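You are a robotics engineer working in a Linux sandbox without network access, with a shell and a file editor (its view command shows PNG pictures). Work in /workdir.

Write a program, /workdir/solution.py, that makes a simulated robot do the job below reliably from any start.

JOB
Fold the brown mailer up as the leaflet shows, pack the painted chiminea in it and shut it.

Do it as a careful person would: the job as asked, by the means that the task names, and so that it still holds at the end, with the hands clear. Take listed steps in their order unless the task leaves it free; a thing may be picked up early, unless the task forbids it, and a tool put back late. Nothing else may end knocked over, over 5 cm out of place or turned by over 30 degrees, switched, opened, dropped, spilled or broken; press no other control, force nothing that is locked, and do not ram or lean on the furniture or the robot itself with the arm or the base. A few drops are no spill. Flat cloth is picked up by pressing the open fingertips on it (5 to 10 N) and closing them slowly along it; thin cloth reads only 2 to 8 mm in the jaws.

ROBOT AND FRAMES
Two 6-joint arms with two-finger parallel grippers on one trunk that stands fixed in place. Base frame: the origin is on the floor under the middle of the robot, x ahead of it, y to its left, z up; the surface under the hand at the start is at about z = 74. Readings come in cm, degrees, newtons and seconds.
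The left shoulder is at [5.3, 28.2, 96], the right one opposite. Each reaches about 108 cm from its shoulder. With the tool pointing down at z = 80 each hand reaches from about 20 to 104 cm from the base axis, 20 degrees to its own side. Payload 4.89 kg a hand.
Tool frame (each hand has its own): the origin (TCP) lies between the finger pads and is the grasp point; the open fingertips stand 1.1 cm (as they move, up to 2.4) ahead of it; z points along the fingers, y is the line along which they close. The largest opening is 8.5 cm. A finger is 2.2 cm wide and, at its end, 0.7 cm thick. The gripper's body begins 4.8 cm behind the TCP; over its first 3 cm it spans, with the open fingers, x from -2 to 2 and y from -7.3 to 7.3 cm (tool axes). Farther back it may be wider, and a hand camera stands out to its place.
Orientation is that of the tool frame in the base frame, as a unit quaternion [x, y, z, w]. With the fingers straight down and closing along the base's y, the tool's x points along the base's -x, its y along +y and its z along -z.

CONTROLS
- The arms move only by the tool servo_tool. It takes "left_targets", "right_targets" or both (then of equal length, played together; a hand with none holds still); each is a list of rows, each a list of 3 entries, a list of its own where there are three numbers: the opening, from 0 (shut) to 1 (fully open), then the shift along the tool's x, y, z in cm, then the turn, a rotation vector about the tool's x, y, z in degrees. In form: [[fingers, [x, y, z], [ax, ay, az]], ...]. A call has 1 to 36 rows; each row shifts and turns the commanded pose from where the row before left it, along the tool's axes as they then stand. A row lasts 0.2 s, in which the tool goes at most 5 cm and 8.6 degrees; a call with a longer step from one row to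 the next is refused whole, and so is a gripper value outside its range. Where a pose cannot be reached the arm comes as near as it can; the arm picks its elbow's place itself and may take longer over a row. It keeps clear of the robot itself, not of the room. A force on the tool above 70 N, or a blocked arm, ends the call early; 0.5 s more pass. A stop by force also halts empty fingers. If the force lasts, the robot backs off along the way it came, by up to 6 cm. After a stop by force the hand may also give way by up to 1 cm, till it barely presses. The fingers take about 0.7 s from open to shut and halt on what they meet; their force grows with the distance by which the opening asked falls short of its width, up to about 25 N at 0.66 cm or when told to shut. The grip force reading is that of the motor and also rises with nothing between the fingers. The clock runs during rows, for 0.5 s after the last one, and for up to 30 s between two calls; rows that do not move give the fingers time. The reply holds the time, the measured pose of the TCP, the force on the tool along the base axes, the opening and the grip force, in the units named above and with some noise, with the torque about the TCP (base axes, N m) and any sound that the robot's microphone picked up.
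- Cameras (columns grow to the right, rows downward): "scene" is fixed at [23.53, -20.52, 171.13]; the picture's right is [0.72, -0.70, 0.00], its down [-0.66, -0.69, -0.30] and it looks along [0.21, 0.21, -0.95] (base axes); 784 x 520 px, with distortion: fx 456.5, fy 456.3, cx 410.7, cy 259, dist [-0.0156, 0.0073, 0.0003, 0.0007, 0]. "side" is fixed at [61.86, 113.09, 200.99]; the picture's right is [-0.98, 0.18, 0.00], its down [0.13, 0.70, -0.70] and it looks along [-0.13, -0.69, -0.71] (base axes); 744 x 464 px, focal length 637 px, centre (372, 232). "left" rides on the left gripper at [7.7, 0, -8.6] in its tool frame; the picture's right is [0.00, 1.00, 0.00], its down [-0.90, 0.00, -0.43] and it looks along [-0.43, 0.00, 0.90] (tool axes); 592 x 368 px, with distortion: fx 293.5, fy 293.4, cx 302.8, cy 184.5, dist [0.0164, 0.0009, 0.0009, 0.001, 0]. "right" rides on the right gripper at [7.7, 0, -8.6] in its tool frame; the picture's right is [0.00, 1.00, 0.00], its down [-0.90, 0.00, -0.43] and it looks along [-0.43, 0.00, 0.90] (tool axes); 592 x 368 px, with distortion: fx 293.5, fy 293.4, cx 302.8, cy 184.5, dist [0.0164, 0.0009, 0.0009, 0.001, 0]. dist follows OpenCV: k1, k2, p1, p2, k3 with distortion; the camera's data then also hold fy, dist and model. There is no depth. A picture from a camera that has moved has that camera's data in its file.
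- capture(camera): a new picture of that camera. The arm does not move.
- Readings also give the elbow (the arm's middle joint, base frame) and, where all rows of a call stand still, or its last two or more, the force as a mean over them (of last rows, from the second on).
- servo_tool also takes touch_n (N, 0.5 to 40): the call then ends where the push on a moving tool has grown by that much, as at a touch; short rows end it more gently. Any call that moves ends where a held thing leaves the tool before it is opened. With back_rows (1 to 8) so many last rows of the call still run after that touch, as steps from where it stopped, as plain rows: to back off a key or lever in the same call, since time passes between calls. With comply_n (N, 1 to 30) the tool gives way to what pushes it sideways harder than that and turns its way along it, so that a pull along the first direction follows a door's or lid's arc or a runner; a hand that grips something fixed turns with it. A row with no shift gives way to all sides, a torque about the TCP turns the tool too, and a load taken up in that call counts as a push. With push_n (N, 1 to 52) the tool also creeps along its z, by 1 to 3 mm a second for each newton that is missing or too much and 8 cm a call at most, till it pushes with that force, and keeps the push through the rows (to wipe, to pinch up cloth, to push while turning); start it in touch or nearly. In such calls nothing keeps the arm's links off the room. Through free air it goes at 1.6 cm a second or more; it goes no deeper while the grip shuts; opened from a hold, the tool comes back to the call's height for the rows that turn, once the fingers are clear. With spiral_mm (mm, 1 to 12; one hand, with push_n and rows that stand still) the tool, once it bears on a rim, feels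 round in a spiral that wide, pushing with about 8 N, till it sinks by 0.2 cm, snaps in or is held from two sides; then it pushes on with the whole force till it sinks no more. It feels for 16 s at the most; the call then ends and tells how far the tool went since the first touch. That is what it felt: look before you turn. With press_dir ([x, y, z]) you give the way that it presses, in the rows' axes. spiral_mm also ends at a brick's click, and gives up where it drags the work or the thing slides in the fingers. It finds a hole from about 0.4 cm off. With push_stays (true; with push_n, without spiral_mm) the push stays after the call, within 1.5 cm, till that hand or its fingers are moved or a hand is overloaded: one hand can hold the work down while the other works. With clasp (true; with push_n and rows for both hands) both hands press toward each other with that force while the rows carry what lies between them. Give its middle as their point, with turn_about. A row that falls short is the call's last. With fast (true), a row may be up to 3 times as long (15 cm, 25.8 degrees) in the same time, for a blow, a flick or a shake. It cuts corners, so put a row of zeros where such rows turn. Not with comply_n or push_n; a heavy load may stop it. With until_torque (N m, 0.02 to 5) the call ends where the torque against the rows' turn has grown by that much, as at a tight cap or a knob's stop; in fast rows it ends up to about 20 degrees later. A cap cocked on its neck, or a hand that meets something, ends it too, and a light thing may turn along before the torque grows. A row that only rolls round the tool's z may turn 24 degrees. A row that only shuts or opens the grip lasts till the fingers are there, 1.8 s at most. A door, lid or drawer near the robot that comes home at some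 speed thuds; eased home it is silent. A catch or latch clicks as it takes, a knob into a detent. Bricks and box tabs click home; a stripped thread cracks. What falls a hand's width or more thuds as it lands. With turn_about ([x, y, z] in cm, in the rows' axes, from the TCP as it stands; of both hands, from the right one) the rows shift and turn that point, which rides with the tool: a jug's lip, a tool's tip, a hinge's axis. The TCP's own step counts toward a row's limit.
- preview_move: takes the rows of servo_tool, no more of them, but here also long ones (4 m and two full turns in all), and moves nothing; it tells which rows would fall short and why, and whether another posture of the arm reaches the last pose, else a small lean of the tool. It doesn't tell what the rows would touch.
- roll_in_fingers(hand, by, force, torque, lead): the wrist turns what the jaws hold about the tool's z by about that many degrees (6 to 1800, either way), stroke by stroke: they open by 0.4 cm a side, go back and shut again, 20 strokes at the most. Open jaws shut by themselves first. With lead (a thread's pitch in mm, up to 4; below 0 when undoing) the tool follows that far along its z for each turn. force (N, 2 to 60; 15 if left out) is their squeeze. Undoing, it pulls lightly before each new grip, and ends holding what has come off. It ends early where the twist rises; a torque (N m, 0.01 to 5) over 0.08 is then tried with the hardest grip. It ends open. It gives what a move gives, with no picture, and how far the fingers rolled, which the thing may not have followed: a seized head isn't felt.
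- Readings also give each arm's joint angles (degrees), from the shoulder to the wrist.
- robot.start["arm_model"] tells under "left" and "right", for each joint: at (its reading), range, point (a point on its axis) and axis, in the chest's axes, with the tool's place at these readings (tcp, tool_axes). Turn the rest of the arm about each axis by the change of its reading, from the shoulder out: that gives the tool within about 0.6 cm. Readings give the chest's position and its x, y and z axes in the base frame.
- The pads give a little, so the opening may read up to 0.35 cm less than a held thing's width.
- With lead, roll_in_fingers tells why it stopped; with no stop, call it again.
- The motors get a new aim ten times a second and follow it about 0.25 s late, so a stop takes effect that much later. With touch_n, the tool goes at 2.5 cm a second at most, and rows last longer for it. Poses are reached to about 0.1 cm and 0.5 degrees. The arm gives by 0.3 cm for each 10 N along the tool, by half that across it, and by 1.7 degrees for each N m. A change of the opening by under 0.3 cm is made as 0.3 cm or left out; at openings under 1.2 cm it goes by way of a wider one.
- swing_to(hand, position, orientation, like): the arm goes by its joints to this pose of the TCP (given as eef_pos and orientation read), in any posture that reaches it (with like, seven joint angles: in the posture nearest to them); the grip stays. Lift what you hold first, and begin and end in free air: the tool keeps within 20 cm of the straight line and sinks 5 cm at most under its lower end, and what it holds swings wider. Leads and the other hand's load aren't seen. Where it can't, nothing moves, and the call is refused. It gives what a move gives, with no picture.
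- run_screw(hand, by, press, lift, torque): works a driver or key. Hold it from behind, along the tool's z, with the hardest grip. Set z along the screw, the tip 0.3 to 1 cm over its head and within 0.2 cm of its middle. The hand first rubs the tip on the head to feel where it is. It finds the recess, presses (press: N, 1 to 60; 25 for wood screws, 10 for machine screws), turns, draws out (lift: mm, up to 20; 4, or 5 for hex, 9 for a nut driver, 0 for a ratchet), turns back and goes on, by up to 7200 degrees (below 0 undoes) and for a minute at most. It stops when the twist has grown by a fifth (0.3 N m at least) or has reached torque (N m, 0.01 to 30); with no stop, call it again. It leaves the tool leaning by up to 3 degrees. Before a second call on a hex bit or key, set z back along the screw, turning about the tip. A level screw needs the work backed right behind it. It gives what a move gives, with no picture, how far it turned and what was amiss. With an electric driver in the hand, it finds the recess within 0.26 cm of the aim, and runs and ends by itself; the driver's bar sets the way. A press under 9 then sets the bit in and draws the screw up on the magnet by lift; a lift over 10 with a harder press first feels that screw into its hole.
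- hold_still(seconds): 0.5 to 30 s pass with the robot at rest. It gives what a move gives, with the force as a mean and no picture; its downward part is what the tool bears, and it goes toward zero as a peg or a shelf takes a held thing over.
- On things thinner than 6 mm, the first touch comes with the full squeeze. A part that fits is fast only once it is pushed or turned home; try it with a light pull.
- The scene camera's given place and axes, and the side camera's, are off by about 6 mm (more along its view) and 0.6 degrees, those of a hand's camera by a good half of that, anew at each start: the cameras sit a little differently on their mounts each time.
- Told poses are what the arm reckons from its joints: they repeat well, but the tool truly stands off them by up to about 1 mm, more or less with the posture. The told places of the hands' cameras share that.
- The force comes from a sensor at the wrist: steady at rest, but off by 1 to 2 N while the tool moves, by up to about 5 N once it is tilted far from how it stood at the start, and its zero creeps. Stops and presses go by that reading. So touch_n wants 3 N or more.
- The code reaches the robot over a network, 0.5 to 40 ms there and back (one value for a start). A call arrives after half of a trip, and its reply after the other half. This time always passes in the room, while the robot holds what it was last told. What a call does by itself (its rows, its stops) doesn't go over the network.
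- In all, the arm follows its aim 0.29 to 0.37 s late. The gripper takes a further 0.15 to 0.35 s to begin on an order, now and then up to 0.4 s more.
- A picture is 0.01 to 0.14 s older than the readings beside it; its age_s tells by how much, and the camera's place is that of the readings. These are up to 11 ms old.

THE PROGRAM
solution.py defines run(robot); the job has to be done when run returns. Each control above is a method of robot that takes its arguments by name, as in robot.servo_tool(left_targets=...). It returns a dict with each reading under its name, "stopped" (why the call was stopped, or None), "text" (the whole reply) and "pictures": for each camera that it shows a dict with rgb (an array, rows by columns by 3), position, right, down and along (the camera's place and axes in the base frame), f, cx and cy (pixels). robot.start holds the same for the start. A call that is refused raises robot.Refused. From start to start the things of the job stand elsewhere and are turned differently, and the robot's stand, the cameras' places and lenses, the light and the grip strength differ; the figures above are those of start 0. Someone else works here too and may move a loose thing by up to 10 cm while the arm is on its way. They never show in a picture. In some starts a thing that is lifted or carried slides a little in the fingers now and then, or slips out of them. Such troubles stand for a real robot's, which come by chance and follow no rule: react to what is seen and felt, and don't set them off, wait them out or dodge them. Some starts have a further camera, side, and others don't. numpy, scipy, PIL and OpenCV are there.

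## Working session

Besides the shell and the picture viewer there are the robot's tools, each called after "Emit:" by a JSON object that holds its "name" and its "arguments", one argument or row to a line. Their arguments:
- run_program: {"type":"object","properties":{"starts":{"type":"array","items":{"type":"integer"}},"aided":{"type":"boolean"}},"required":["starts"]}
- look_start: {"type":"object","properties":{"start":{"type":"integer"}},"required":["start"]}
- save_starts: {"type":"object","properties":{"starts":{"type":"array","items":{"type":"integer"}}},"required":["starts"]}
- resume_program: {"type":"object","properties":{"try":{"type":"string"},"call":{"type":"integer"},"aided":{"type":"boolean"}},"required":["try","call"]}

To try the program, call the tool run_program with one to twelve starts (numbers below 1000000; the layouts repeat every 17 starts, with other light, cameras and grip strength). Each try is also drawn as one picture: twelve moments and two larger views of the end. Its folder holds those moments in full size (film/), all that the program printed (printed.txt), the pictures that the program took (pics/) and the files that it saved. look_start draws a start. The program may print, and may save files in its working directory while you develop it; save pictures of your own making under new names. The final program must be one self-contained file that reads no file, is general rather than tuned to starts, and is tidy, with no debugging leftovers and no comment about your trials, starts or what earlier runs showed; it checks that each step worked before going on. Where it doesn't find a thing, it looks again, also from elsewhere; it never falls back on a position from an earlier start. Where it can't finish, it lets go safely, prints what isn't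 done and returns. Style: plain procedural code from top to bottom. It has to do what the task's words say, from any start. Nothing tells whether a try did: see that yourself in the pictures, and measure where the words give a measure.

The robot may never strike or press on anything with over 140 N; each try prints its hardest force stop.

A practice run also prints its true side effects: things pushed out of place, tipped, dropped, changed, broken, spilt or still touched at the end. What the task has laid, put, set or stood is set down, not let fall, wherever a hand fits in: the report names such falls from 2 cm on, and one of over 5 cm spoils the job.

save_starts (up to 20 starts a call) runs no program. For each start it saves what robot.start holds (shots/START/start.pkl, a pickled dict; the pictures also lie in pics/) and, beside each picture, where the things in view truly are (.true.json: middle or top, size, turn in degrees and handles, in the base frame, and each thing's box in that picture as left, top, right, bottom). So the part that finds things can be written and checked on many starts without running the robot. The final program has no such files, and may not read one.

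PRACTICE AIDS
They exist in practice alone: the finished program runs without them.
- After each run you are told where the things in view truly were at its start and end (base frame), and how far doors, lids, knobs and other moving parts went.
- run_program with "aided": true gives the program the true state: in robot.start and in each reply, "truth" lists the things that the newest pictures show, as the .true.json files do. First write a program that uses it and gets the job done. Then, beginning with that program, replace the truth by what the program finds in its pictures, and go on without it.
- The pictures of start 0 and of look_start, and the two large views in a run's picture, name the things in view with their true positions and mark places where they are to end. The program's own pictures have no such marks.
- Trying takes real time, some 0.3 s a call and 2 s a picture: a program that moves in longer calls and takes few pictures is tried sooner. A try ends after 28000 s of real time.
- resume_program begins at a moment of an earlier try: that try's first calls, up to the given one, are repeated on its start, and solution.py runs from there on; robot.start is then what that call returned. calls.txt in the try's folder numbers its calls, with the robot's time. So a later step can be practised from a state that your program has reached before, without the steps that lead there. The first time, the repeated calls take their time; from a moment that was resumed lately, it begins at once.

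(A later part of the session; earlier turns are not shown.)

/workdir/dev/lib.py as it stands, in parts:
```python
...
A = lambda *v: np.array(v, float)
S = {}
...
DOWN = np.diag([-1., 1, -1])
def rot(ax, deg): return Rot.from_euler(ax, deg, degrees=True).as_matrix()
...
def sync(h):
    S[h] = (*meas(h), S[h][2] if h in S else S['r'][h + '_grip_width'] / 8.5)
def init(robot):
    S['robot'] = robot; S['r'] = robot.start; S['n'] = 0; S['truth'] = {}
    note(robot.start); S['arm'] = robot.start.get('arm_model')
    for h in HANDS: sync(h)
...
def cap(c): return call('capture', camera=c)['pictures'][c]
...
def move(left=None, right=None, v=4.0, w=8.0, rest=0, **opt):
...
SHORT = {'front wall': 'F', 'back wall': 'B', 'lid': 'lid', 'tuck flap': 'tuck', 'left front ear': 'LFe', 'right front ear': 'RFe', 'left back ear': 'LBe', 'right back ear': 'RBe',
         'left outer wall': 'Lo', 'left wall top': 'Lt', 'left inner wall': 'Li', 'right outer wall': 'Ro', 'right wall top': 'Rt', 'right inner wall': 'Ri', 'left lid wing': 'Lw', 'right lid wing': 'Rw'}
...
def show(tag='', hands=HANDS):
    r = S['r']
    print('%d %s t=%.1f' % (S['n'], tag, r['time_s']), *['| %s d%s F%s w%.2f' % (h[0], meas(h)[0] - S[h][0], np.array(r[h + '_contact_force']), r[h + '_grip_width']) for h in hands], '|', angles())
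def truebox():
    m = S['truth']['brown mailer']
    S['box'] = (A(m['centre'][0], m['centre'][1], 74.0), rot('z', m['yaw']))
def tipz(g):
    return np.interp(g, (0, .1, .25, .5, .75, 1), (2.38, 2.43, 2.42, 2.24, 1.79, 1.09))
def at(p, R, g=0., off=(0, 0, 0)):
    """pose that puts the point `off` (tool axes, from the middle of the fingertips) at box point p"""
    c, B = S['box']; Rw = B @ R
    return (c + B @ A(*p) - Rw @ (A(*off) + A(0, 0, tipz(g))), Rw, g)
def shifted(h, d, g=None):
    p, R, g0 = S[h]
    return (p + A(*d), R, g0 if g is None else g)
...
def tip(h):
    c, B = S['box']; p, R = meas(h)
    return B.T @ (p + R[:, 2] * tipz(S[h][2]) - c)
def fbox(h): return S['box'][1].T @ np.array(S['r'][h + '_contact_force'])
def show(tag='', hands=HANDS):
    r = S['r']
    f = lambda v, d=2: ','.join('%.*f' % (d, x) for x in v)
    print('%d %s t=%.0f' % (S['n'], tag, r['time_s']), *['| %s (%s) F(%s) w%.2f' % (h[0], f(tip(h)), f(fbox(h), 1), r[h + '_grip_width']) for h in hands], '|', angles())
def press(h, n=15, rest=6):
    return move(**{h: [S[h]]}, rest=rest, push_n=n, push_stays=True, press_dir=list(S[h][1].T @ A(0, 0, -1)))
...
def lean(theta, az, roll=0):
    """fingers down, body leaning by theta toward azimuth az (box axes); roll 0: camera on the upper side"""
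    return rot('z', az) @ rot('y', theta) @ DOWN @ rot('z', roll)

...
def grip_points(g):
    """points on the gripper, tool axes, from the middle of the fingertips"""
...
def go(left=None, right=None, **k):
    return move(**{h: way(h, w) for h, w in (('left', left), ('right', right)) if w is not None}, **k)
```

Emit:
{"name": "run_program", "arguments": {
  "starts": [11],
  "aided": true
}}

```text
start 11: the program ran to its end; ended at 59 s after 29 calls; force stops 2, the hardest at 70 N; side effects: none; picture: runs/018_start11/film.png
truly, at the start (base frame, cm): brown mailer middle [42.9, 8.1, 74.1], turned -54.0 degrees; painted chiminea middle [44.6, -29.4, 75.3], turned -59.0 degrees; brown mailer inside top [43.2, 8.3, 74.3], turned -54.0 degrees; mailer leaflet middle [77.1, 8.2, 87.3], turned -94.0 degrees; brown mailer tuck flap middle [60.9, 21.3, 74.1], turned to -0.0 degrees (shut 90.0, open 0.0); brown mailer lid middle [55.2, 17.1, 74.1], turned to -0.0 degrees (shut 90.0, open 0.0); brown mailer right inner wall middle [52.7, -5.3, 74.1], turned to 0.0 degrees (shut 90.0, open 0.0); brown mailer left lid wing middle [49.9, 24.4, 74.1], turned to 0.0 degrees (shut 90.0, open 0.0); brown mailer right lid wing middle [60.6, 9.9, 74.1], turned to 0.0 degrees (shut 90.0, open 0.0); brown mailer right wall top middle [51.1, -3.1, 74.1], turned to -0.0 degrees (shut 90.0, open 0.0); brown mailer right front ear middle [42.8, -4.7, 74.1], turned to -0.0 degrees (shut 90.0, open 0.0); brown mailer right outer wall middle [49.3, -0.7, 74.1], turned to -0.0 degrees (shut 90.0, open 0.0); drive roller middle [53.1, -49.5, 76.2], turned 179.0 degrees; brown mailer back wall middle [49.1, 12.6, 74.1], turned to -0.0 degrees (shut 90.0,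 open 0.0); idle roller middle [46.1, -48.5, 76.2], turned -179.0 degrees; brown mailer left back ear middle [42.9, 20.8, 74.1], turned to 0.0 degrees (shut 90.0, open 0.0)
truly, at the end (base frame, cm): brown mailer middle [42.9, 8.0, 74.2], turned -54.0 degrees; painted chiminea middle [44.6, -29.4, 75.3], turned -59.0 degrees; brown mailer inside top [43.3, 8.2, 74.3], turned -54.0 degrees; brown mailer right outer wall middle [49.4, -0.8, 74.1], turned to -0.0 degrees (shut 90.0, open 0.0); brown mailer right wall top middle [51.1, -3.1, 74.2], turned to 0.7 degrees (shut 90.0, open 0.0); brown mailer right front ear middle [42.9, -4.7, 74.3], turned to 1.3 degrees (shut 90.0, open 0.0); brown mailer right back ear middle [55.1, 4.3, 74.2], turned to 1.4 degrees (shut 90.0, open 0.0); brown mailer right inner wall middle [52.8, -5.4, 74.2], turned to 0.3 degrees (shut 90.0, open 0.0); brown mailer front wall middle [36.8, 3.5, 74.2], turned to 1.3 degrees (shut 90.0, open 0.0); brown mailer back wall middle [49.2, 12.6, 74.2], turned to 0.2 degrees (shut 90.0, open 0.0); brown mailer right lid wing middle [60.7, 9.8, 74.2], turned to 0.1 degrees (shut 90.0, open 0.0); brown mailer lid middle [55.2, 17.0, 74.2], turned to -0.3 degrees (shut 90.0, open 0.0); brown mailer left outer wall middle [36.5, 16.8, 74.2], turned to 0.4 degrees (shut 90.0, open 0.0); brown mailer left front ear middle [30.8, 11.7, 74.2], turned to -0.0 degrees (shut 90.0, open 0.0); brown mailer left back ear middle [43.0, 20.7, 74.2], turned to 0.5 degrees (shut 90.0, open 0.0); brown mailer left wall top middle [34.8, 19.1, 74.2], turned to -0.0 degrees (shut 90.0, open 0.0)
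truly, parts that move: brown mailer tuck flap turns from 90 (shut) to 0 (open) degrees: -0 at the start, -0 to -0 on the way, -0 at the end; brown mailer lid turns from 90 (shut) to 0 (open) degrees: -0 at the start, -0.3 to -0 on the way, -0.3 at the end; brown mailer right inner wall turns from 90 (shut) to 0 (open) degrees: 0 at the start, 0 to 0.3 on the way, 0.3 at the end; brown mailer left lid wing turns from 90 (shut) to 0 (open) degrees: 0 at the start, 0 to 0 on the way, 0 at the end; brown mailer right lid wing turns from 90 (shut) to 0 (open) degrees: 0 at the start, 0 to 0.1 on the way, 0.1 at the end; brown mailer right wall top turns from 90 (shut) to 0 (open) degrees: -0 at the start, -0 to 0.9 on the way, 0.7 at the end; brown mailer right front ear turns from 90 (shut) to 0 (open) degrees: -0 at the start, -0 to 1.3 on the way, 1.3 at the end; brown mailer right outer wall turns from 90 (shut) to 0 (open) degrees: -0 at the start, -0.1 to 0.6 on the way, -0 at the end
ng', 'brown mailer right wall top', 'brown mailer right front ear', 'brown mailer right outer wall', 'drive roller', 'brown mailer back wall', 'idle roller', 'brown mailer left back ear']
4 touch t=8 | l (0.01,-14.01,-0.01) F(-0.1,1.1,1.0) w0.00 | box [42.9, 8.1, 74.1] -54.0 t0
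5 press 10 t=11 | l (0.01,-14.02,-0.01) F(-2.2,1.0,9.1) w0.00 | box [42.9, 8.1, 74.1] -54.0 t0
     
6 press 25 t=13 | l (0.01,-14.02,-0.02) F(-6.7,0.4,25.7) w0.00 | box [42.9, 8.1, 74.1] -54.0 t0
     
7 press 50 t=16 | l (0.02,-14.02,-0.02) F(-13.0,-0.4,50.0) w0.00 | box [42.9, 8.1, 74.1] -54.0 t0
     
   #10 stopped in row 4 (left hand): the force on the tool passed its limit at 70 N (the readings are from after the stop); the commanded pose is now the measured one
11 touch t=21 | l (0.02,5.11,0.31) F(-0.0,0.3,0.5) w0.00 | box [42.9, 8.1, 74.2] -54.0 t0
12 press 10 t=24 | l (0.03,5.10,0.29) F(-2.8,-0.9,10.7) w0.00 | box [42.9, 8.1, 74.1] -54.0 t0
     B=0.0/74.1 lid=-0.0/74.2 tuck=-0.0/74.1
13 press 25 t=27 | l (0.04,5.11,0.28) F(-5.4,-2.3,24.2) w0.00 | box [42.9, 8.1, 74.1] -54.0 t0
     B=0.1/74.1 lid=-0.0/74.2 tuck=-0.0/74.1
14 press 50 t=30 | l (0.06,5.14,0.22) F(-11.9,-5.3,50.6) w0.00 | box [42.9, 8.1, 74.1] -54.0 t0
     B=0.1/74.1 lid=-0.0/74.2 tuck=-0.0/74.1
18 touch t=36 | l (12.90,0.07,0.29) F(-0.3,0.5,4.3) w0.00 | box [42.9, 8.0, 74.1] -54.0 t0
19 press 10 t=39 | l (12.89,0.07,0.28) F(1.4,1.4,11.3) w0.00 | box [42.9, 8.0, 74.1] -54.0 t0
     Ro=-0.1/74.1 Rt=0.5/74.1 Ri=0.3/74.2
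20 press 25 t=42 | l (12.89,0.07,0.26) F(-3.2,0.1,25.3) w0.00 | box [42.9, 8.0, 74.1] -54.0 t0
     Ro=-0.1/74.1 Rt=0.5/74.1 Ri=0.3/74.2
21 press 50 t=44 | l (12.89,0.07,0.24) F(-11.0,-2.1,51.3) w0.00 | box [42.9, 8.0, 74.2] -54.0 t0
     Ro=-0.1/74.1 Rt=0.9/74.1 Ri=0.3/74.2
   #24 stopped in row 4 (left hand): the force on the tool passed its limit at 70 N (the readings are from after the stop); the commanded pose is now the measured one
25 touch t=50 | l (8.30,-0.05,0.27) F(0.6,0.0,0.8) w0.00 | F=1 RFe=1 RBe=1 box [42.9, 8.0, 74.1] -54.0 t0
26 press 10 t=52 | l (8.30,-0.04,0.25) F(-2.5,-0.8,10.1) w0.00 | F=1 RFe=1 RBe=1 box [42.9, 8.0, 74.2] -54.0 t0
     Ro=0.0/74.1 Rt=0.7/74.2 Ri=0.3/74.2
27 press 25 t=55 | l (8.32,-0.03,0.24) F(-6.0,-2.0,24.9) w0.00 | F=1 RFe=1 RBe=1 box [42.9, 8.0, 74.2] -54.0 t0
     Ro=0.1/74.1 Rt=0.7/74.2 Ri=0.3/74.2
28 press 50 t=58 | l (8.34,-0.03,0.22) F(-12.5,-4.0,49.6) w0.00 | F=1 RFe=1 RBe=1 box [42.9, 8.0, 74.2] -54.0 t0
     Ro=0.2/74.1 Rt=0.7/74.2 Ri=0.3/74.2
```

```bash
cd /workdir; cat >> dev/lib.py <<'E'

def raw(*names):
    T = S['truth']; inv = {v: k for k, v in SHORT.items()}
    return ' '.join('%s=%s' % (n, T['brown mailer ' + inv[n]]['now']) for n in names if 'brown mailer ' + inv[n] in T)
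def boxyaw(): B = S['box'][1]; return np.degrees(np.arctan2(B[1, 0], B[0, 0]))
def side_roll(az):
    """+-90: the roll that leaves the camera toward the robot"""
    return 90 if np.sin(np.radians(az + boxyaw())) > 0 else -90
def blade(E, az, th, u, z, g=1.):
    """lower finger's inner tip edge at u outside of edge point E, its heel z above the table"""
    r = side_roll(az); d = A(np.cos(np.radians(az)), np.sin(np.radians(az)))
    return at((*(A(*E) + d * u), z + .43 * np.sin(np.radians(th))), lean(th, az, r), g, (0, np.sign(r) * 4.25 * g, 0))
def lift_off(h, dz=6, g=None):
    move(**{h: [shifted(h, (0, 0, dz), g)]}, rest=2); sync(h)
def hold(h, pt, R, n=6, g=0., off=(0, 0, 0), z=.28):
    go(**{h: at((*pt, z + 6), R, g, off)})
    move(**{h: [at((*pt, z + .6), R, g, off)]}, v=3, rest=2)
    move(**{h: [at((*pt, z - .5), R, g, off)]}, v=.15, touch_n=3)
    press(h, n)
E
cat > solution.py <<'E'
import sys; sys.path.insert(0,'/workdir/dev')
from lib import *
def run(robot):
    init(robot); truebox()
    hold('left',(0,0),lean(20,90,0),6)
    show('held',['left'])
    h='right'; az=-90
    go(right=blade((4,-10.24),az,4,1.5,8))
    cap('right'); cap('side')
    for X,push,th1,adv,up in ((4,.3,45,.3,.2),(-4,.6,45,.5,.0),(4,.6,55,.6,.2),(-4,.4,35,.5,.4)):
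        truebox(); E=(X,-10.24)
        move(right=[blade(E,az,4,1.0,3),blade(E,az,4,1.0,.5)],rest=2)
        move(right=[blade(E,az,4,1.0,-.4)],v=.15,touch_n=3); show('table',[h])
        z0=tip(h)[2]-(4.68*np.sin(np.radians(4)))
        move(right=[blade(E,az,4,.2,z0+.01)],rest=2); show('near z0=%.2f'%z0,[h])
        move(right=[blade(E,az,4,-push,z0+.01)],v=.3,rest=2); show('pushed',[h]); print('   ',raw('F'))
        path=[blade(E,az,4+(th1-4)*t,-push-adv*t,z0+.01+up*t) for t in np.linspace(0,1,8)[1:]]
        move(right=path,rest=2); show('turned',[h]); print('   ',raw('F'))
        cap('right')
        move(right=[blade(E,az,th1,-push-adv-.6,z0+.01+up)],v=.3,rest=2); show('advanced',[h]); print('   ',raw('F'))
        cap('right')
        move(right=[blade(E,az,th1,1.5,z0+.3),blade(E,az,4,1.5,3)],v=2); show('back',[h]); print('   ',raw('F'))
E
```

```text
(no output)
```

Emit:
{"name": "run_program", "arguments": {
  "starts": [9],
  "aided": true
}}

```text
start 9: the program ran to its end; ended at 61 s after 43 calls; force stops 0; side effects: order box is still touched; picture: runs/019_start9/film.png
truly, at the start (base frame, cm): brown mailer middle [40.4, 19.4, 74.1], turned 6.0 degrees; painted chiminea middle [40.8, -7.1, 75.3], turned -54.0 degrees; brown mailer inside top [40.4, 19.8, 74.3], turned 6.0 degrees; brown mailer right lid wing middle [47.8, 35.6, 74.1], turned to 0.0 degrees (shut 90.0, open 0.0); brown mailer right back ear middle [49.8, 28.0, 74.1], turned to 0.0 degrees (shut 90.0, open 0.0); mailer leaflet middle [71.6, 10.5, 87.3], turned -84.0 degrees; brown mailer tuck flap middle [38.1, 41.7, 74.1], turned to -0.0 degrees (shut 90.0, open 0.0); brown mailer lid middle [38.9, 34.6, 74.1], turned to -0.0 degrees (shut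 90.0, open 0.0); brown mailer right inner wall middle [56.9, 21.1, 74.1], turned to 0.0 degrees (shut 90.0, open 0.0); brown mailer right wall top middle [54.1, 20.8, 74.1], turned to -0.0 degrees (shut 90.0, open 0.0); brown mailer right outer wall middle [51.3, 20.5, 74.1], turned to -0.0 degrees (shut 90.0, open 0.0); brown mailer back wall middle [39.6, 27.1, 74.1], turned to -0.0 degrees (shut 90.0, open 0.0); brown mailer right front ear middle [51.3, 12.9, 74.1], turned to -0.0 degrees (shut 90.0, open 0.0); brown mailer left lid wing middle [29.9, 33.7, 74.1], turned to 0.0 degrees (shut 90.0, open 0.0); brown mailer front wall middle [41.2, 11.8, 74.1], turned to 0.0 degrees (shut 90.0, open 0.0); brown mailer left back ear middle [29.5, 25.9, 74.1], turned to 0.0 degrees (shut 90.0, open 0.0)
truly, at the end (base frame, cm): brown mailer middle [39.9, 20.7, 74.1], turned 6.0 degrees; painted chiminea middle [40.8, -7.1, 75.3], turned -54.0 degrees; brown mailer inside top [39.9, 21.1, 74.3], turned 6.0 degrees; brown mailer front wall middle [40.6, 13.0, 74.2], turned to 0.2 degrees (shut 90.0, open 0.0); brown mailer left front ear middle [30.5, 12.1, 74.2], turned to 0.2 degrees (shut 90.0, open 0.0); brown mailer back wall middle [39.1, 28.3, 74.1], turned to 0.0 degrees (shut 90.0, open 0.0); brown mailer right outer wall middle [50.7, 21.7, 74.2], turned to 0.0 degrees (shut 90.0, open 0.0); brown mailer left outer wall middle [29.0, 19.6, 74.2], turned to 0.6 degrees (shut 90.0, open 0.0); brown mailer right front ear middle [50.8, 14.1, 74.2], turned to 0.1 degrees (shut 90.0, open 0.0); brown mailer right back ear middle [49.3, 29.2, 74.2], turned to 0.1 degrees (shut 90.0, open 0.0); brown mailer left wall top middle [26.2, 19.3, 74.2], turned to -0.0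 degrees (shut 90.0, open 0.0); brown mailer right wall top middle [53.6, 22.0, 74.2], turned to -0.0 degrees (shut 90.0, open 0.0); brown mailer left back ear middle [29.0, 27.2, 74.2], turned to 0.0 degrees (shut 90.0, open 0.0); brown mailer left inner wall middle [23.4, 19.0, 74.2], turned to -0.0 degrees (shut 90.0, open 0.0); brown mailer lid middle [38.4, 35.8, 74.1], turned to -0.0 degrees (shut 90.0, open 0.0); brown mailer right inner wall middle [56.4, 22.3, 74.2], turned to -0.0 degrees (shut 90.0, open 0.0)
truly, parts that move: brown mailer right lid wing turns from 90 (shut) to 0 (open) degrees: 0 at the start, 0 to 0 on the way, 0 at the end; brown mailer right back ear turns from 90 (shut) to 0 (open) degrees: 0 at the start, 0 to 0.1 on the way, 0.1 at the end; brown mailer tuck flap turns from 90 (shut) to 0 (open) degrees: -0 at the start, -0 to -0 on the way, -0 at the end; brown mailer lid turns from 90 (shut) to 0 (open) degrees: -0 at the start, -0 to -0 on the way, -0 at the end; brown mailer right inner wall turns from 90 (shut) to 0 (open) degrees: 0 at the start, 0 to 0 on the way, -0 at the end; brown mailer right wall top turns from 90 (shut) to 0 (open) degrees: -0 at the start, -0 to -0 on the way, -0 at the end; brown mailer right outer wall turns from 90 (shut) to 0 (open) degrees: -0 at the start, -0 to 0.2 on the way, 0 at the end; brown mailer back wall turns from 90 (shut) to 0 (open) degrees: -0 at the start, -0 to -0 on the way, 0 at the end
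4 held t=9 | l (-0.04,-0.07,0.65) F(-0.4,-0.2,6.3) w0.00 | box [40.4, 19.4, 74.1] 6.0 t0
9 table t=16 | r (4.00,-7.04,0.29) F(-0.1,1.0,1.1) w8.53 | box [40.4, 19.4, 74.1] 6.0 t0
10 near z0=-0.03 t=17 | r (4.01,-6.37,0.36) F(-1.0,-8.9,3.1) w8.47 | box [40.4, 19.5, 74.1] 6.0 t0
11 pushed t=19 | r (4.06,-6.10,0.41) F(-0.6,-16.0,4.6) w8.40 | box [40.4, 19.6, 74.1] 6.0 t0
    F=0.0
12 turned t=21 | r (3.98,-6.68,3.52) F(0.8,0.6,1.5) w8.53 | F=1 box [40.4, 19.8, 74.1] 6.0 t0
    F=1.1
14 advanced t=22 | r (4.00,-6.08,3.55) F(1.1,-0.2,3.2) w8.55 | box [40.4, 19.8, 74.1] 6.0 t0
    F=-0.0
16 back t=25 | r (3.96,-7.46,3.40) F(0.1,-0.1,0.1) w8.53 | box [40.4, 19.8, 74.1] 6.0 t0
    F=0.0
18 table t=28 | r (-4.06,-6.96,0.40) F(0.1,0.4,0.3) w8.53 | box [39.7, 19.8, 74.1] 6.0 t0
19 near z0=0.08 t=30 | r (-3.97,-6.48,0.45) F(-1.3,-12.6,1.5) w8.32 | box [39.7, 19.9, 74.1] 6.0 t0
20 pushed t=31 | r (-3.99,-6.04,0.49) F(-2.6,-26.8,6.4) w8.15 | box [39.7, 20.1, 74.1] 6.0 t0
    F=0.1
21 turned t=34 | r (-3.90,-6.14,3.49) F(1.2,-1.6,1.3) w8.53 | F=2 box [39.8, 20.6, 74.1] 5.0 t0
    F=2.2
23 advanced t=35 | r (-3.96,-5.54,3.55) F(0.8,-0.8,3.9) w8.55 | box [39.8, 20.7, 74.1] 5.0 t0
    F=0.0
25 back t=38 | r (-3.93,-7.48,3.38) F(0.0,0.2,-0.1) w8.53 | box [39.8, 20.7, 74.1] 5.0 t0
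    F=0.0
27 table t=40 | r (4.09,-7.14,0.94) F(-0.0,-1.6,-0.6) w8.53 | box [39.9, 20.7, 74.1] 6.0 t0
28 near z0=0.61 t=42 | r (4.11,-6.61,1.12) F(-1.2,-21.6,4.6) w8.28 | box [39.9, 20.9, 74.1] 6.0 t0
29 pushed t=43 | r (4.14,-6.14,1.13) F(-1.7,-33.8,7.1) w8.07 | box [39.9, 21.1, 74.1] 6.0 t0
    F=0.2
30 turned t=46 | r (3.98,-6.54,4.67) F(0.7,0.9,1.4) w8.53 | box [39.9, 20.7, 74.1] 6.0 t0
    F=0.2
32 advanced t=47 | r (3.96,-5.93,4.65) F(0.5,0.6,1.4) w8.53 | box [39.9, 20.7, 74.1] 6.0 t0
    F=0.2
34 back t=50 | r (4.06,-7.56,3.41) F(1.3,-5.5,1.4) w8.53 | box [40.0, 20.7, 74.1] 6.0 t0
    F=0.2
36 table t=53 | r (-3.78,-7.27,1.01) F(1.1,-3.7,0.1) w8.45 | box [39.7, 20.8, 74.1] 6.0 t0
37 near z0=0.69 t=54 | r (-3.80,-6.74,1.18) F(5.4,-24.2,4.7) w8.15 | box [39.7, 20.9, 74.1] 5.0 t0
38 pushed t=56 | r (-3.77,-6.32,1.17) F(4.3,-34.2,6.0) w7.95 | box [39.7, 21.0, 74.1] 5.0 t0
    F=0.2
39 turned t=58 | r (-4.01,-5.75,3.78) F(0.9,0.6,0.9) w8.53 | box [39.9, 20.7, 74.1] 6.0 t0
    F=0.2
41 advanced t=59 | r (-4.00,-5.16,3.79) F(0.6,0.4,1.4) w8.53 | box [39.9, 20.7, 74.1] 6.0 t0
    F=0.2
43 back t=61 | r (-4.02,-7.42,3.31) F(-0.2,-0.1,-0.1) w8.53 | box [39.9, 20.7, 74.1] 6.0 t0
    F=0.2
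```

```bash
cd /workdir; cat >> dev/lib.py <<'E'
from scipy.spatial import cKDTree
def cloud(pose):
    p, R, g = pose; g = round(g, 2)
    return (grip_points(g)[::3] + A(0, 0, tipz(g))) @ R.T + p
def gap(a, b): return cKDTree(cloud(a)).query(cloud(b))[0].min()
_move = move
def move(left=None, right=None, **k):
    L, R = left or [S['left']], right or [S['right']]
    for i in range(max(len(L), len(R))):
        a, b = L[min(i, len(L) - 1)], R[min(i, len(R) - 1)]
        if np.linalg.norm(a[0] - b[0]) < 30:
            d = gap(a, b)
            if d < .6: print('   !! hands %.1f apart at waypoint %d of call %d' % (d, i, S['n'] + 1)); break
    return _move(left, right, **k)
E
cat > solution.py <<'E'
import sys; sys.path.insert(0,'/workdir/dev')
from lib import *
def trial(h,E,az,g,th0,push,th1,adv,up,names):
    truebox(); B=lambda th,u,z: blade(E,az,th,u,z,g)
    go(**{h:B(th0,1.0,3)}); move(**{h:[B(th0,1.0,.5)]},rest=2)
    move(**{h:[B(th0,1.0,-.4)]},v=.15,touch_n=3)
    z0=tip(h)[2]-((4.25*g+.43)*np.sin(np.radians(th0)))+.01
    move(**{h:[B(th0,.3,z0),B(th0,-push,z0)]},v=.3,rest=2); out='%s g%.1f th%d push%.1f ->%d adv%.1f up%.1f z0=%.2f | F%s %s'%(E,g,th0,push,th1,adv,up,z0,fbox(h).round(1),raw(*names))
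    path=[B(th0+(th1-th0)*t,-push-adv*t,z0+up*t) for t in np.linspace(0,1,8)[1:]]
    move(**{h:path},rest=2); out+=' | F%s %s'%(fbox(h).round(1),raw(*names))
    move(**{h:[B(th1,-push-adv-.6,z0+up)]},v=.3,rest=2); out+=' | F%s %s'%(fbox(h).round(1),raw(*names))
    move(**{h:[B(th1,1.5,z0+.3),B(th0,1.5,3)]},v=2); print(out,'|',raw(*names),S['truth']['brown mailer']['centre'])
def run(robot):
    init(robot); truebox()
    hold('left',(0,-1),lean(25,90,0),6)
    h='right'; az=-90
    go(right=blade((4,-10.24),az,6,1.5,8,.5))
    cap('right'); cap('side')
    for X,push,th1,adv,up in ((3,.2,45,.3,.2),(-3,.4,45,.5,.0),(3,.4,55,.6,.2),(-3,.3,35,.5,.4)):
        trial(h,(X,-10.24),az,.5,6,push,th1,adv,up,['F'])
    lift_off('right',12); lift_off('left',12)
    move(left=[shifted('left',(0,15,5))])
    hold('right',(0,3),lean(25,-90,0),6)
    for X,push,th1,adv,up in ((0,.2,45,.3,.2),(0,.4,45,.5,.0),(0,.4,55,.6,.2),(0,.3,35,.5,.4)):
        trial('left',(X,24.6),90,.5,6,push,th1,adv,up,['B','lid','tuck'])
E
```

```text
(no output)
```

Emit:
{"name": "run_program", "arguments": {
  "starts": [9],
  "aided": true
}}

```text
start 9: the program ran to its end; ended at 131 s after 70 calls; force stops 0; side effects: order box is still touched; picture: runs/020_start9/film.png
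truly, at the start (base frame, cm): brown mailer middle [40.4, 19.4, 74.1], turned 6.0 degrees; painted chiminea middle [40.8, -7.1, 75.3], turned -54.0 degrees; brown mailer inside top [40.4, 19.8, 74.3], turned 6.0 degrees; brown mailer right lid wing middle [47.8, 35.6, 74.1], turned to 0.0 degrees (shut 90.0, open 0.0); brown mailer right back ear middle [49.8, 28.0, 74.1], turned to 0.0 degrees (shut 90.0, open 0.0); mailer leaflet middle [71.6, 10.5, 87.3], turned -84.0 degrees; brown mailer tuck flap middle [38.1, 41.7, 74.1], turned to -0.0 degrees (shut 90.0, open 0.0); brown mailer lid middle [38.9, 34.6, 74.1], turned to -0.0 degrees (shut 90.0, open 0.0); brown mailer right inner wall middle [56.9, 21.1, 74.1], turned to 0.0 degrees (shut 90.0, open 0.0); brown mailer right wall top middle [54.1, 20.8, 74.1], turned to -0.0 degrees (shut 90.0, open 0.0); brown mailer right outer wall middle [51.3, 20.5, 74.1], turned to -0.0 degrees (shut 90.0, open 0.0); brown mailer back wall middle [39.6, 27.1, 74.1], turned to -0.0 degrees (shut 90.0, open 0.0); brown mailer right front ear middle [51.3, 12.9, 74.1], turned to -0.0 degrees (shut 90.0, open 0.0); brown mailer left lid wing middle [29.9, 33.7, 74.1], turned to 0.0 degrees (shut 90.0, open 0.0); brown mailer front wall middle [41.2, 11.8, 74.1], turned to 0.0 degrees (shut 90.0, open 0.0); brown mailer left back ear middle [29.5, 25.9, 74.1], turned to 0.0 degrees (shut 90.0, open 0.0)
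truly, at the end (base frame, cm): brown mailer middle [40.7, 17.9, 74.1], turned 7.0 degrees; painted chiminea middle [40.8, -7.1, 75.3], turned -54.0 degrees; brown mailer inside top [40.6, 18.3, 74.3], turned 7.0 degrees; brown mailer back wall middle [39.7, 25.6, 74.2], turned to 0.1 degrees (shut 90.0, open 0.0); brown mailer tuck flap middle [37.8, 40.1, 74.3], turned to 0.1 degrees (shut 90.0, open 0.0); brown mailer lid middle [38.7, 33.0, 74.2], turned to 0.7 degrees (shut 90.0, open 0.0); brown mailer left back ear middle [29.6, 24.1, 74.2], turned to 0.0 degrees (shut 90.0, open 0.0); brown mailer right back ear middle [49.8, 26.7, 74.2], turned to 0.0 degrees (shut 90.0, open 0.0); brown mailer left outer wall middle [29.9, 16.5, 74.2], turned to 0.0 degrees (shut 90.0, open 0.0); brown mailer right outer wall middle [51.5, 19.3, 74.2], turned to 0.0 degrees (shut 90.0, open 0.0); brown mailer front wall middle [41.7, 10.3, 74.2], turned to 0.7 degrees (shut 90.0, open 0.0); brown mailer left lid wing middle [29.7, 31.9, 74.2], turned to -0.0 degrees (shut 90.0, open 0.0); brown mailer right lid wing middle [47.6, 34.3, 74.2], turned to -0.0 degrees (shut 90.0, open 0.0); brown mailer left wall top middle [27.0, 16.1, 74.2], turned to -0.0 degrees (shut 90.0, open 0.0); brown mailer right wall top middle [54.3, 19.7, 74.2], turned to -0.0 degrees (shut 90.0, open 0.0); brown mailer left front ear middle [31.5, 9.1, 74.2], turned to 0.0 degrees (shut 90.0, open 0.0)
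truly, parts that move: brown mailer right lid wing turns from 90 (shut) to 0 (open) degrees: 0 at the start, 0 to 0 on the way, -0 at the end; brown mailer right back ear turns from 90 (shut) to 0 (open) degrees: 0 at the start, 0 to 0 on the way, 0 at the end; brown mailer tuck flap turns from 90 (shut) to 0 (open) degrees: -0 at the start, -0 to 0.1 on the way, 0.1 at the end; brown mailer lid turns from 90 (shut) to 0 (open) degrees: -0 at the start, -0 to 1.9 on the way, 0.7 at the end; brown mailer right inner wall turns from 90 (shut) to 0 (open) degrees: 0 at the start, 0 to 0 on the way, -0 at the end; brown mailer right wall top turns from 90 (shut) to 0 (open) degrees: -0 at the start, -0 to -0 on the way, -0 at the end; brown mailer right outer wall turns from 90 (shut) to 0 (open) degrees: -0 at the start, -0 to -0 on the way, 0 at the end; brown mailer back wall turns from 90 (shut) to 0 (open) degrees: -0 at the start, -0 to 2.2 on the way, 0.1 at the end
(3, -10.24) g0.5 th6 push0.2 ->45 adv0.3 up0.2 z0=-0.00 | F[ 0.9 -1.6  0.3] F=0.1 | F[-0.3 -1.2  1.5] F=2.4 | F[ 0.3 -1.2  4.7] F=-0.0 | F=0.0 [40.3, 19.9, 74.1]
   !! hands 0.3 apart at waypoint 2 of call 15
   !! hands 0.4 apart at waypoint 1 of call 21
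(-3, -10.24) g0.5 th6 push0.4 ->45 adv0.5 up0.0 z0=-0.00 | F[-0.6 -2.   3.5] F=-0.0 | F[-0.1 -0.9  4.7] F=0.0 | F[-0.1 -4.6  7.2] F=-0.0 | F=0.0 [40.4, 20.0, 74.1]
   !! hands 0.3 apart at waypoint 0 of call 22
(3, -10.24) g0.5 th6 push0.4 ->55 adv0.6 up0.2 z0=-0.01 | F[ 0.3 -1.8  0.9] F=0.0 | F[ 3.  -2.9  1.7] F=3.1 | F[ 0.9 -0.9  4.2] F=0.0 | F=0.0 [40.2, 20.7, 74.1]
   !! hands 0.1 apart at waypoint 2 of call 29
   !! hands 0.3 apart at waypoint 2 of call 33
   !! hands 0.3 apart at waypoint 1 of call 35
(-3, -10.24) g0.5 th6 push0.3 ->35 adv0.5 up0.4 z0=-0.03 | F[ 0.1 -3.   0.9] F=0.0 | F[0.6 0.6 1.4] F=1.1 | F[0.5 0.7 1.3] F=0.8 | F=0.7 [40.2, 21.1, 74.1]
   !! hands 0.3 apart at waypoint 0 of call 37
(0, 24.6) g0.5 th6 push0.2 ->45 adv0.3 up0.2 z0=-0.03 | F[0.4 3.4 0. ] B=0.0 lid=0.1 tuck=0.0 | F[ 0.2  1.5 -0.5] B=0.7 lid=0.6 tuck=0.0 | F[-0.2  3.2 -0.6] B=0.4 lid=0.7 tuck=0.0 | B=0.3 lid=0.7 tuck=0.0 [40.3, 20.3, 74.1]
(0, 24.6) g0.5 th6 push0.4 ->45 adv0.5 up0.0 z0=-0.00 | F[ 0.2  4.2 -0.1] B=0.4 lid=0.7 tuck=0.0 | F[-0.1  0.9  1.6] B=1.2 lid=1.2 tuck=0.0 | F[-0.8  3.5  2.3] B=1.9 lid=1.7 tuck=0.0 | B=0.2 lid=0.7 tuck=0.0 [40.4, 19.7, 74.1]
(0, 24.6) g0.5 th6 push0.4 ->55 adv0.6 up0.2 z0=-0.02 | F[1.2 3.9 0.9] B=0.3 lid=0.7 tuck=0.0 | F[1.  0.6 1.1] B=1.4 lid=1.4 tuck=0.0 | F[ 0.1  0.5 -0.1] B=2.2 lid=1.9 tuck=0.1 | B=0.1 lid=0.6 tuck=0.1 [40.5, 19.1, 74.1]
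(0, 24.6) g0.5 th6 push0.3 ->35 adv0.5 up0.4 z0=-0.03 | F[0.7 2.7 0.5] B=0.2 lid=0.6 tuck=0.1 | F[-0.   2.1 -0.8] B=1.3 lid=1.2 tuck=0.1 | F[ 0.5  2.5 -0.1] B=1.1 lid=1.2 tuck=0.1 | B=0.1 lid=0.7 tuck=0.1 [40.7, 17.9, 74.1]
```

```bash
cd /workdir; cat > solution.py <<'E'
import sys; sys.path.insert(0,'/workdir/dev')
from lib import *
def run(robot):
    init(robot); truebox()
    h='left'
    for pt,n,turn,d,w in (((0,0),5,-30,(0,0),6),((0,0),15,30,(0,0),6),((0,7.7),5,-30,(0,0),6),((0,7.7),5,30,(0,0),2),((0,5.1),5,0,(0,6),6)):
        truebox(); R=S['box'][1].T@DOWN@rot('z',180) if 0 else lean(0,90,0)
        R=lean(0,90,0) if (S['box'][1]@R)[0,0]<.3 else lean(0,-90,0)
        hold(h,pt,R,n,g=1.)
        c0=S['truth']['brown mailer']; p,Rw,g=S[h]
        move(left=[(p+A(*d,0),rot('z',turn)@Rw,g)],v=1,w=w,push_n=n)
        c1=S['truth']['brown mailer']
        print(pt,n,turn,d,'->',np.round(A(*c1['centre'])-c0['centre'],1)[:2],c1['yaw']-c0['yaw'])
        lift_off(h,3)
E
```

```text
(no output)
```

Emit:
{"name": "run_program", "arguments": {
  "starts": [2,5,14],
  "aided": true
}}

```text
start 2: the program ran to its end; ended at 53 s after 30 calls; force stops 0; side effects: none; picture: runs/021_start2/film.png
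truly, at the start (base frame, cm): brown mailer middle [45.1, 6.2, 74.1], turned -126.0 degrees; painted chiminea middle [38.2, -18.1, 75.3], turned -80.0 degrees; brown mailer inside top [45.4, 5.9, 74.3], turned -126.0 degrees; brown mailer left wall top middle [53.3, 17.3, 74.1], turned to -0.0 degrees (shut 90.0, open 0.0); brown mailer left inner wall middle [55.0, 19.5, 74.1], turned to -0.0 degrees (shut 90.0, open 0.0); brown mailer left outer wall middle [51.6, 14.9, 74.1], turned to -0.0 degrees (shut 90.0, open 0.0); brown mailer left back ear middle [57.3, 9.9, 74.1], turned to 0.0 degrees (shut 90.0, open 0.0); brown mailer left front ear middle [45.1, 18.9, 74.1], turned to -0.0 degrees (shut 90.0, open 0.0); drive roller middle [58.1, -49.5, 76.2], turned 179.0 degrees; brown mailer back wall middle [51.3, 1.6, 74.1], turned to -0.0 degrees (shut 90.0, open 0.0); brown mailer front wall middle [38.9, 10.7, 74.1], turned to 0.0 degrees (shut 90.0, open 0.0); brown mailer left lid wing middle [62.8, 4.3, 74.1], turned to 0.0 degrees (shut 90.0, open 0.0); roller rest middle [54.5, -48.5, 74.6], turned -90.0 degrees; idle roller middle [51.1, -48.5, 76.2], turned -179.0 degrees; brown mailer lid middle [57.4, -2.9, 74.1], turned to -0.0 degrees (shut 90.0, open 0.0); mailer leaflet middle [83.9, 15.1, 87.3], turned -89.0 degrees
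truly, at the end (base frame, cm): brown mailer middle [44.8, 9.0, 74.1], turned -126.0 degrees; painted chiminea middle [38.2, -18.1, 75.3], turned -80.0 degrees; brown mailer inside top [45.1, 8.8, 74.3], turned -126.0 degrees; brown mailer back wall middle [51.0, 4.5, 74.2], turned to 0.0 degrees (shut 90.0, open 0.0); brown mailer left back ear middle [57.0, 12.8, 74.2], turned to 0.2 degrees (shut 90.0, open 0.0); brown mailer left outer wall middle [51.3, 17.8, 74.2], turned to 0.0 degrees (shut 90.0, open 0.0); brown mailer front wall middle [38.6, 13.6, 74.2], turned to 0.2 degrees (shut 90.0, open 0.0); brown mailer left wall top middle [53.0, 20.1, 74.2], turned to -0.0 degrees (shut 90.0, open 0.0); brown mailer lid middle [57.1, 0.0, 74.2], turned to -0.0 degrees (shut 90.0, open 0.0); brown mailer left lid wing middle [62.5, 7.2, 74.2], turned to 0.1 degrees (shut 90.0, open 0.0); brown mailer left front ear middle [44.8, 21.7, 74.2], turned to 0.2 degrees (shut 90.0, open 0.0); brown mailer right back ear middle [44.9, -3.7, 74.2], turned to 0.0 degrees (shut 90.0, open 0.0); brown mailer right outer wall middle [38.4, 0.3, 74.2], turned to 0.0 degrees (shut 90.0, open 0.0); brown mailer left inner wall middle [54.6, 22.4, 74.2], turned to -0.0 degrees (shut 90.0, open 0.0); brown mailer right lid wing middle [51.8, -7.3, 74.2], turned to 0.0 degrees (shut 90.0, open 0.0); brown mailer right wall top middle [36.6, -2.1, 74.2], turned to -0.0 degrees (shut 90.0, open 0.0)
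truly, parts that move: brown mailer left wall top turns from 90 (shut) to 0 (open) degrees: -0 at the start, -0 to -0 on the way, -0 at the end; brown mailer left inner wall turns from 90 (shut) to 0 (open) degrees: -0 at the start, -0 to -0 on the way, -0 at the end; brown mailer left outer wall turns from 90 (shut) to 0 (open) degrees: -0 at the start, -0 to 0.1 on the way, 0 at the end; brown mailer left back ear turns from 90 (shut) to 0 (open) degrees: 0 at the start, 0 to 0.2 on the way, 0.2 at the end; brown mailer left front ear turns from 90 (shut) to 0 (open) degrees: -0 at the start, -0 to 0.2 on the way, 0.2 at the end; brown mailer back wall turns from 90 (shut) to 0 (open) degrees: -0 at the start, -0 to -0 on the way, 0 at the end; brown mailer front wall turns from 90 (shut) to 0 (open) degrees: 0 at the start, 0 to 0.2 on the way, 0.2 at the end; brown mailer left lid wing turns from 90 (shut) to 0 (open) degrees: 0 at the start, 0 to 0.1 on the way, 0.1 at the end
(0, 0) 5 -30 (0, 0) -> [0. 0.] -1.0
(0, 0) 15 30 (0, 0) -> [0. 0.] 0.0
(0, 7.7) 5 -30 (0, 0) -> [0.  0.1] -1.0
(0, 7.7) 5 30 (0, 0) -> [ 0.  -0.1] 1.0
(0, 5.1) 5 0 (0, 6) -> [-0.3  2.8] 0.0

start 5: the program ran to its end; ended at 54 s after 30 calls; force stops 0; side effects: none; picture: runs/021_start5/film.png
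truly, at the start (base frame, cm): brown mailer middle [47.0, 20.1, 74.1], turned -7.0 degrees; painted chiminea middle [47.9, -3.9, 75.3], turned 119.0 degrees; brown mailer inside top [47.0, 20.5, 74.3], turned -7.0 degrees; brown mailer tuck flap middle [49.9, 42.3, 74.1], turned to -0.0 degrees (shut 90.0, open 0.0); brown mailer right front ear middle [56.1, 11.3, 74.1], turned to -0.0 degrees (shut 90.0, open 0.0); brown mailer right lid wing middle [57.9, 34.2, 74.1], turned to 0.0 degrees (shut 90.0, open 0.0); brown mailer lid middle [48.9, 35.2, 74.1], turned to -0.0 degrees (shut 90.0, open 0.0); brown mailer front wall middle [46.0, 12.5, 74.1], turned to 0.0 degrees (shut 90.0, open 0.0); brown mailer back wall middle [48.0, 27.8, 74.1], turned to -0.0 degrees (shut 90.0, open 0.0); brown mailer right back ear middle [58.1, 26.3, 74.1], turned to 0.0 degrees (shut 90.0, open 0.0); brown mailer left lid wing middle [40.0, 36.5, 74.1], turned to 0.0 degrees (shut 90.0, open 0.0); brown mailer right outer wall middle [57.8, 18.7, 74.1], turned to -0.0 degrees (shut 90.0, open 0.0); brown mailer right wall top middle [60.7, 18.3, 74.1], turned to -0.0 degrees (shut 90.0, open 0.0); brown mailer right inner wall middle [63.4, 18.0, 74.1], turned to -0.0 degrees (shut 90.0, open 0.0); brown mailer left back ear middle [37.8, 28.9, 74.1], turned to 0.0 degrees (shut 90.0, open 0.0); cap block middle [40.0, -28.0, 75.5], turned -90.0 degrees
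truly, at the end (base frame, cm): brown mailer middle [47.3, 23.5, 74.2], turned -8.0 degrees; painted chiminea middle [47.9, -3.9, 75.3], turned 119.0 degrees; brown mailer inside top [47.4, 23.9, 74.3], turned -8.0 degrees; brown mailer back wall middle [48.3, 31.2, 74.2], turned to 0.0 degrees (shut 90.0, open 0.0); brown mailer lid middle [49.3, 38.6, 74.2], turned to 0.1 degrees (shut 90.0, open 0.0); brown mailer left back ear middle [38.2, 32.4, 74.2], turned to 0.4 degrees (shut 90.0, open 0.0); brown mailer right back ear middle [58.4, 29.7, 74.2], turned to 0.3 degrees (shut 90.0, open 0.0); brown mailer left lid wing middle [40.4, 39.9, 74.2], turned to 0.2 degrees (shut 90.0, open 0.0); brown mailer right lid wing middle [58.3, 37.5, 74.2], turned to 0.2 degrees (shut 90.0, open 0.0); brown mailer left outer wall middle [36.5, 24.9, 74.2], turned to 0.2 degrees (shut 90.0, open 0.0); brown mailer right outer wall middle [58.1, 22.1, 74.2], turned to 0.0 degrees (shut 90.0, open 0.0); brown mailer tuck flap middle [50.3, 45.7, 74.2], turned to -0.0 degrees (shut 90.0, open 0.0); brown mailer left wall top middle [33.7, 25.3, 74.2], turned to -0.0 degrees (shut 90.0, open 0.0); brown mailer front wall middle [46.3, 15.9, 74.2], turned to 0.0 degrees (shut 90.0, open 0.0); brown mailer right wall top middle [61.0, 21.7, 74.2], turned to -0.0 degrees (shut 90.0, open 0.0); brown mailer left inner wall middle [30.9, 25.7, 74.2], turned to -0.0 degrees (shut 90.0, open 0.0)
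truly, parts that move: brown mailer tuck flap turns from 90 (shut) to 0 (open) degrees: -0 at the start, -0 to -0 on the way, -0 at the end; brown mailer right front ear turns from 90 (shut) to 0 (open) degrees: -0 at the start, -0 to -0 on the way, 0 at the end; brown mailer right lid wing turns from 90 (shut) to 0 (open) degrees: 0 at the start, 0 to 0.2 on the way, 0.2 at the end; brown mailer lid turns from 90 (shut) to 0 (open) degrees: -0 at the start, -0 to 0.1 on the way, 0.1 at the end; brown mailer front wall turns from 90 (shut) to 0 (open) degrees: 0 at the start, 0 to 0 on the way, 0 at the end; brown mailer back wall turns from 90 (shut) to 0 (open) degrees: -0 at the start, -0 to -0 on the way, 0 at the end; brown mailer right back ear turns from 90 (shut) to 0 (open) degrees: 0 at the start, 0 to 0.3 on the way, 0.3 at the end; brown mailer left lid wing turns from 90 (shut) to 0 (open) degrees: 0 at the start, 0 to 0.2 on the way, 0.2 at the end
(0, 0) 5 -30 (0, 0) -> [0. 0.] -1.0
(0, 0) 15 30 (0, 0) -> [0. 0.] 0.0
   #12 stopped in row 3 (left hand): the held thing left the tool; the commanded pose is now the measured one
(0, 7.7) 5 -30 (0, 0) -> [-0.1  0.1] 0.0
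(0, 7.7) 5 30 (0, 0) -> [ 0.1 -0.1] 0.0
(0, 5.1) 5 0 (0, 6) -> [0.3 3.4] 0.0

start 14: the program ran to its end; ended at 54 s after 30 calls; force stops 0; side effects: none; picture: runs/021_start14/film.png
truly, at the start (base frame, cm): brown mailer middle [54.4, 8.4, 74.1], turned 30.0 degrees; painted chiminea middle [63.7, -22.2, 75.3], turned 67.0 degrees; brown mailer inside top [54.2, 8.7, 74.3], turned 30.0 degrees; mailer leaflet middle [87.6, 24.6, 87.3], turned -88.0 degrees; brown mailer right back ear middle [59.5, 20.0, 74.1], turned to 0.0 degrees (shut 90.0, open 0.0); brown mailer right inner wall middle [68.8, 16.7, 74.1], turned to 0.0 degrees (shut 90.0, open 0.0); brown mailer right lid wing middle [54.5, 26.2, 74.1], turned to 0.0 degrees (shut 90.0, open 0.0); brown mailer right wall top middle [66.3, 15.3, 74.1], turned to -0.0 degrees (shut 90.0, open 0.0); brown mailer right outer wall middle [63.8, 13.8, 74.1], turned to -0.0 degrees (shut 90.0, open 0.0); brown mailer lid middle [46.8, 21.6, 74.1], turned to -0.0 degrees (shut 90.0, open 0.0); brown mailer back wall middle [50.5, 15.1, 74.1], turned to -0.0 degrees (shut 90.0, open 0.0); brown mailer right front ear middle [67.0, 7.0, 74.1], turned to -0.0 degrees (shut 90.0, open 0.0); brown mailer tuck flap middle [43.2, 27.8, 74.1], turned to -0.0 degrees (shut 90.0, open 0.0); cap block middle [45.0, -38.0, 75.5], turned -90.0 degrees; idle roller middle [56.1, -43.5, 76.2], turned -179.0 degrees; drive roller middle [63.1, -44.5, 76.2], turned 179.0 degrees
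truly, at the end (base frame, cm): brown mailer middle [54.1, 11.5, 74.1], turned 29.0 degrees; painted chiminea middle [63.7, -22.2, 75.3], turned 67.0 degrees; brown mailer inside top [53.9, 11.8, 74.3], turned 29.0 degrees; brown mailer back wall middle [50.3, 18.2, 74.2], turned to 0.0 degrees (shut 90.0, open 0.0); brown mailer lid middle [46.6, 24.8, 74.2], turned to 0.0 degrees (shut 90.0, open 0.0); brown mailer right back ear middle [59.3, 23.0, 74.2], turned to 0.2 degrees (shut 90.0, open 0.0); brown mailer right lid wing middle [54.5, 29.2, 74.2], turned to 0.1 degrees (shut 90.0, open 0.0); brown mailer right outer wall middle [63.6, 16.8, 74.2], turned to 0.1 degrees (shut 90.0, open 0.0); brown mailer left back ear middle [41.5, 13.1, 74.2], turned to 0.2 degrees (shut 90.0, open 0.0); brown mailer left lid wing middle [38.7, 20.4, 74.2], turned to 0.1 degrees (shut 90.0, open 0.0); brown mailer right wall top middle [66.1, 18.2, 74.2], turned to -0.0 degrees (shut 90.0, open 0.0); brown mailer left outer wall middle [44.6, 6.1, 74.2], turned to 0.0 degrees (shut 90.0, open 0.0); brown mailer tuck flap middle [43.1, 31.0, 74.2], turned to -0.0 degrees (shut 90.0, open 0.0); brown mailer front wall middle [57.8, 4.8, 74.2], turned to 0.1 degrees (shut 90.0, open 0.0); brown mailer right inner wall middle [68.6, 19.6, 74.2], turned to -0.0 degrees (shut 90.0, open 0.0); brown mailer left wall top middle [42.1, 4.7, 74.2], turned to -0.0 degrees (shut 90.0, open 0.0)
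truly, parts that move: brown mailer right back ear turns from 90 (shut) to 0 (open) degrees: 0 at the start, 0 to 0.2 on the way, 0.2 at the end; brown mailer right inner wall turns from 90 (shut) to 0 (open) degrees: 0 at the start, 0 to 0 on the way, -0 at the end; brown mailer right lid wing turns from 90 (shut) to 0 (open) degrees: 0 at the start, 0 to 0.1 on the way, 0.1 at the end; brown mailer right wall top turns from 90 (shut) to 0 (open) degrees: -0 at the start, -0 to -0 on the way, -0 at the end; brown mailer right outer wall turns from 90 (shut) to 0 (open) degrees: -0 at the start, -0 to 0.1 on the way, 0.1 at the end; brown mailer lid turns from 90 (shut) to 0 (open) degrees: -0 at the start, -0 to -0 on the way, 0 at the end; brown mailer back wall turns from 90 (shut) to 0 (open) degrees: -0 at the start, -0 to -0 on the way, 0 at the end; brown mailer right front ear turns from 90 (shut) to 0 (open) degrees: -0 at the start, -0 to -0 on the way, 0 at the end
(0, 0) 5 -30 (0, 0) -> [0. 0.] 0.0
(0, 0) 15 30 (0, 0) -> [0. 0.] 0.0
   #12 stopped in row 3 (left hand): the held thing left the tool; the commanded pose is now the measured one
(0, 7.7) 5 -30 (0, 0) -> [-0.1  0. ] -1.0
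(0, 7.7) 5 30 (0, 0) -> [0.  0.1] 0.0
(0, 5.1) 5 0 (0, 6) -> [-0.2  2.9] 0.0
```

```bash
cd /workdir; cat >> dev/lib.py <<'E'

def preview(h, path):
    rows = []; p0, R0, g = S[h]
    for p1, R1, g in path:
        rows.append([g, (R0.T @ (p1 - p0)).tolist(), np.degrees(Rot.from_matrix(R0.T @ R1).as_rotvec()).tolist()]); p0, R0 = p1, R1
    return S['robot'].preview_move(**{h + '_targets': rows})
E
cat > solution.py <<'E'
import sys,re; sys.path.insert(0,'/workdir/dev')
from lib import *
def run(robot):
    init(robot); S['box']=(A(0,0,74),np.eye(3))
    go(left=at((45,60,30),DOWN),right=at((45,-50,30),DOWN))
    first=True
    for h,sg in (('left',1),('right',-1)):
        for name,R in (('vert',lean(0,0,180)@rot('z',180)),('side30',lean(30,sg*90,sg*90)),('side55',lean(55,sg*90,sg*90)),('near30',lean(30,180,180)),('near30b',lean(30,180,90*sg)),('near50',lean(50,180,90*sg)),('diag45',lean(45,sg*135,sg*90))):
            out=[]
            for y in ((5,15,25,35,45) if h=='left' else (-5,5,15,25)):
                xs=list(range(50,19,-2))
                path=[at((55,y,12),R,0.)]+[at((x,y,1),R,0.) for x in xs]
                r=preview(h,path); t=r['text']
                if first: print(t[:600]); first=False
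                m=re.search(r'[Rr]ows? (\d+)',t)
                k=int(m.group(1)) if m and 'short' in t else None
                why='body' if 'body' in t else 'own' if 'itself' in t or 'own' in t else 'joint' if 'joint' in t else '?'
                out.append('y%d:%s'%(y,'ok' if k is None else '%d%s'%(([99]+xs)[k-1]+2,why[0])))
            print(h,name,*out)
E
```

```text
(no output)
```

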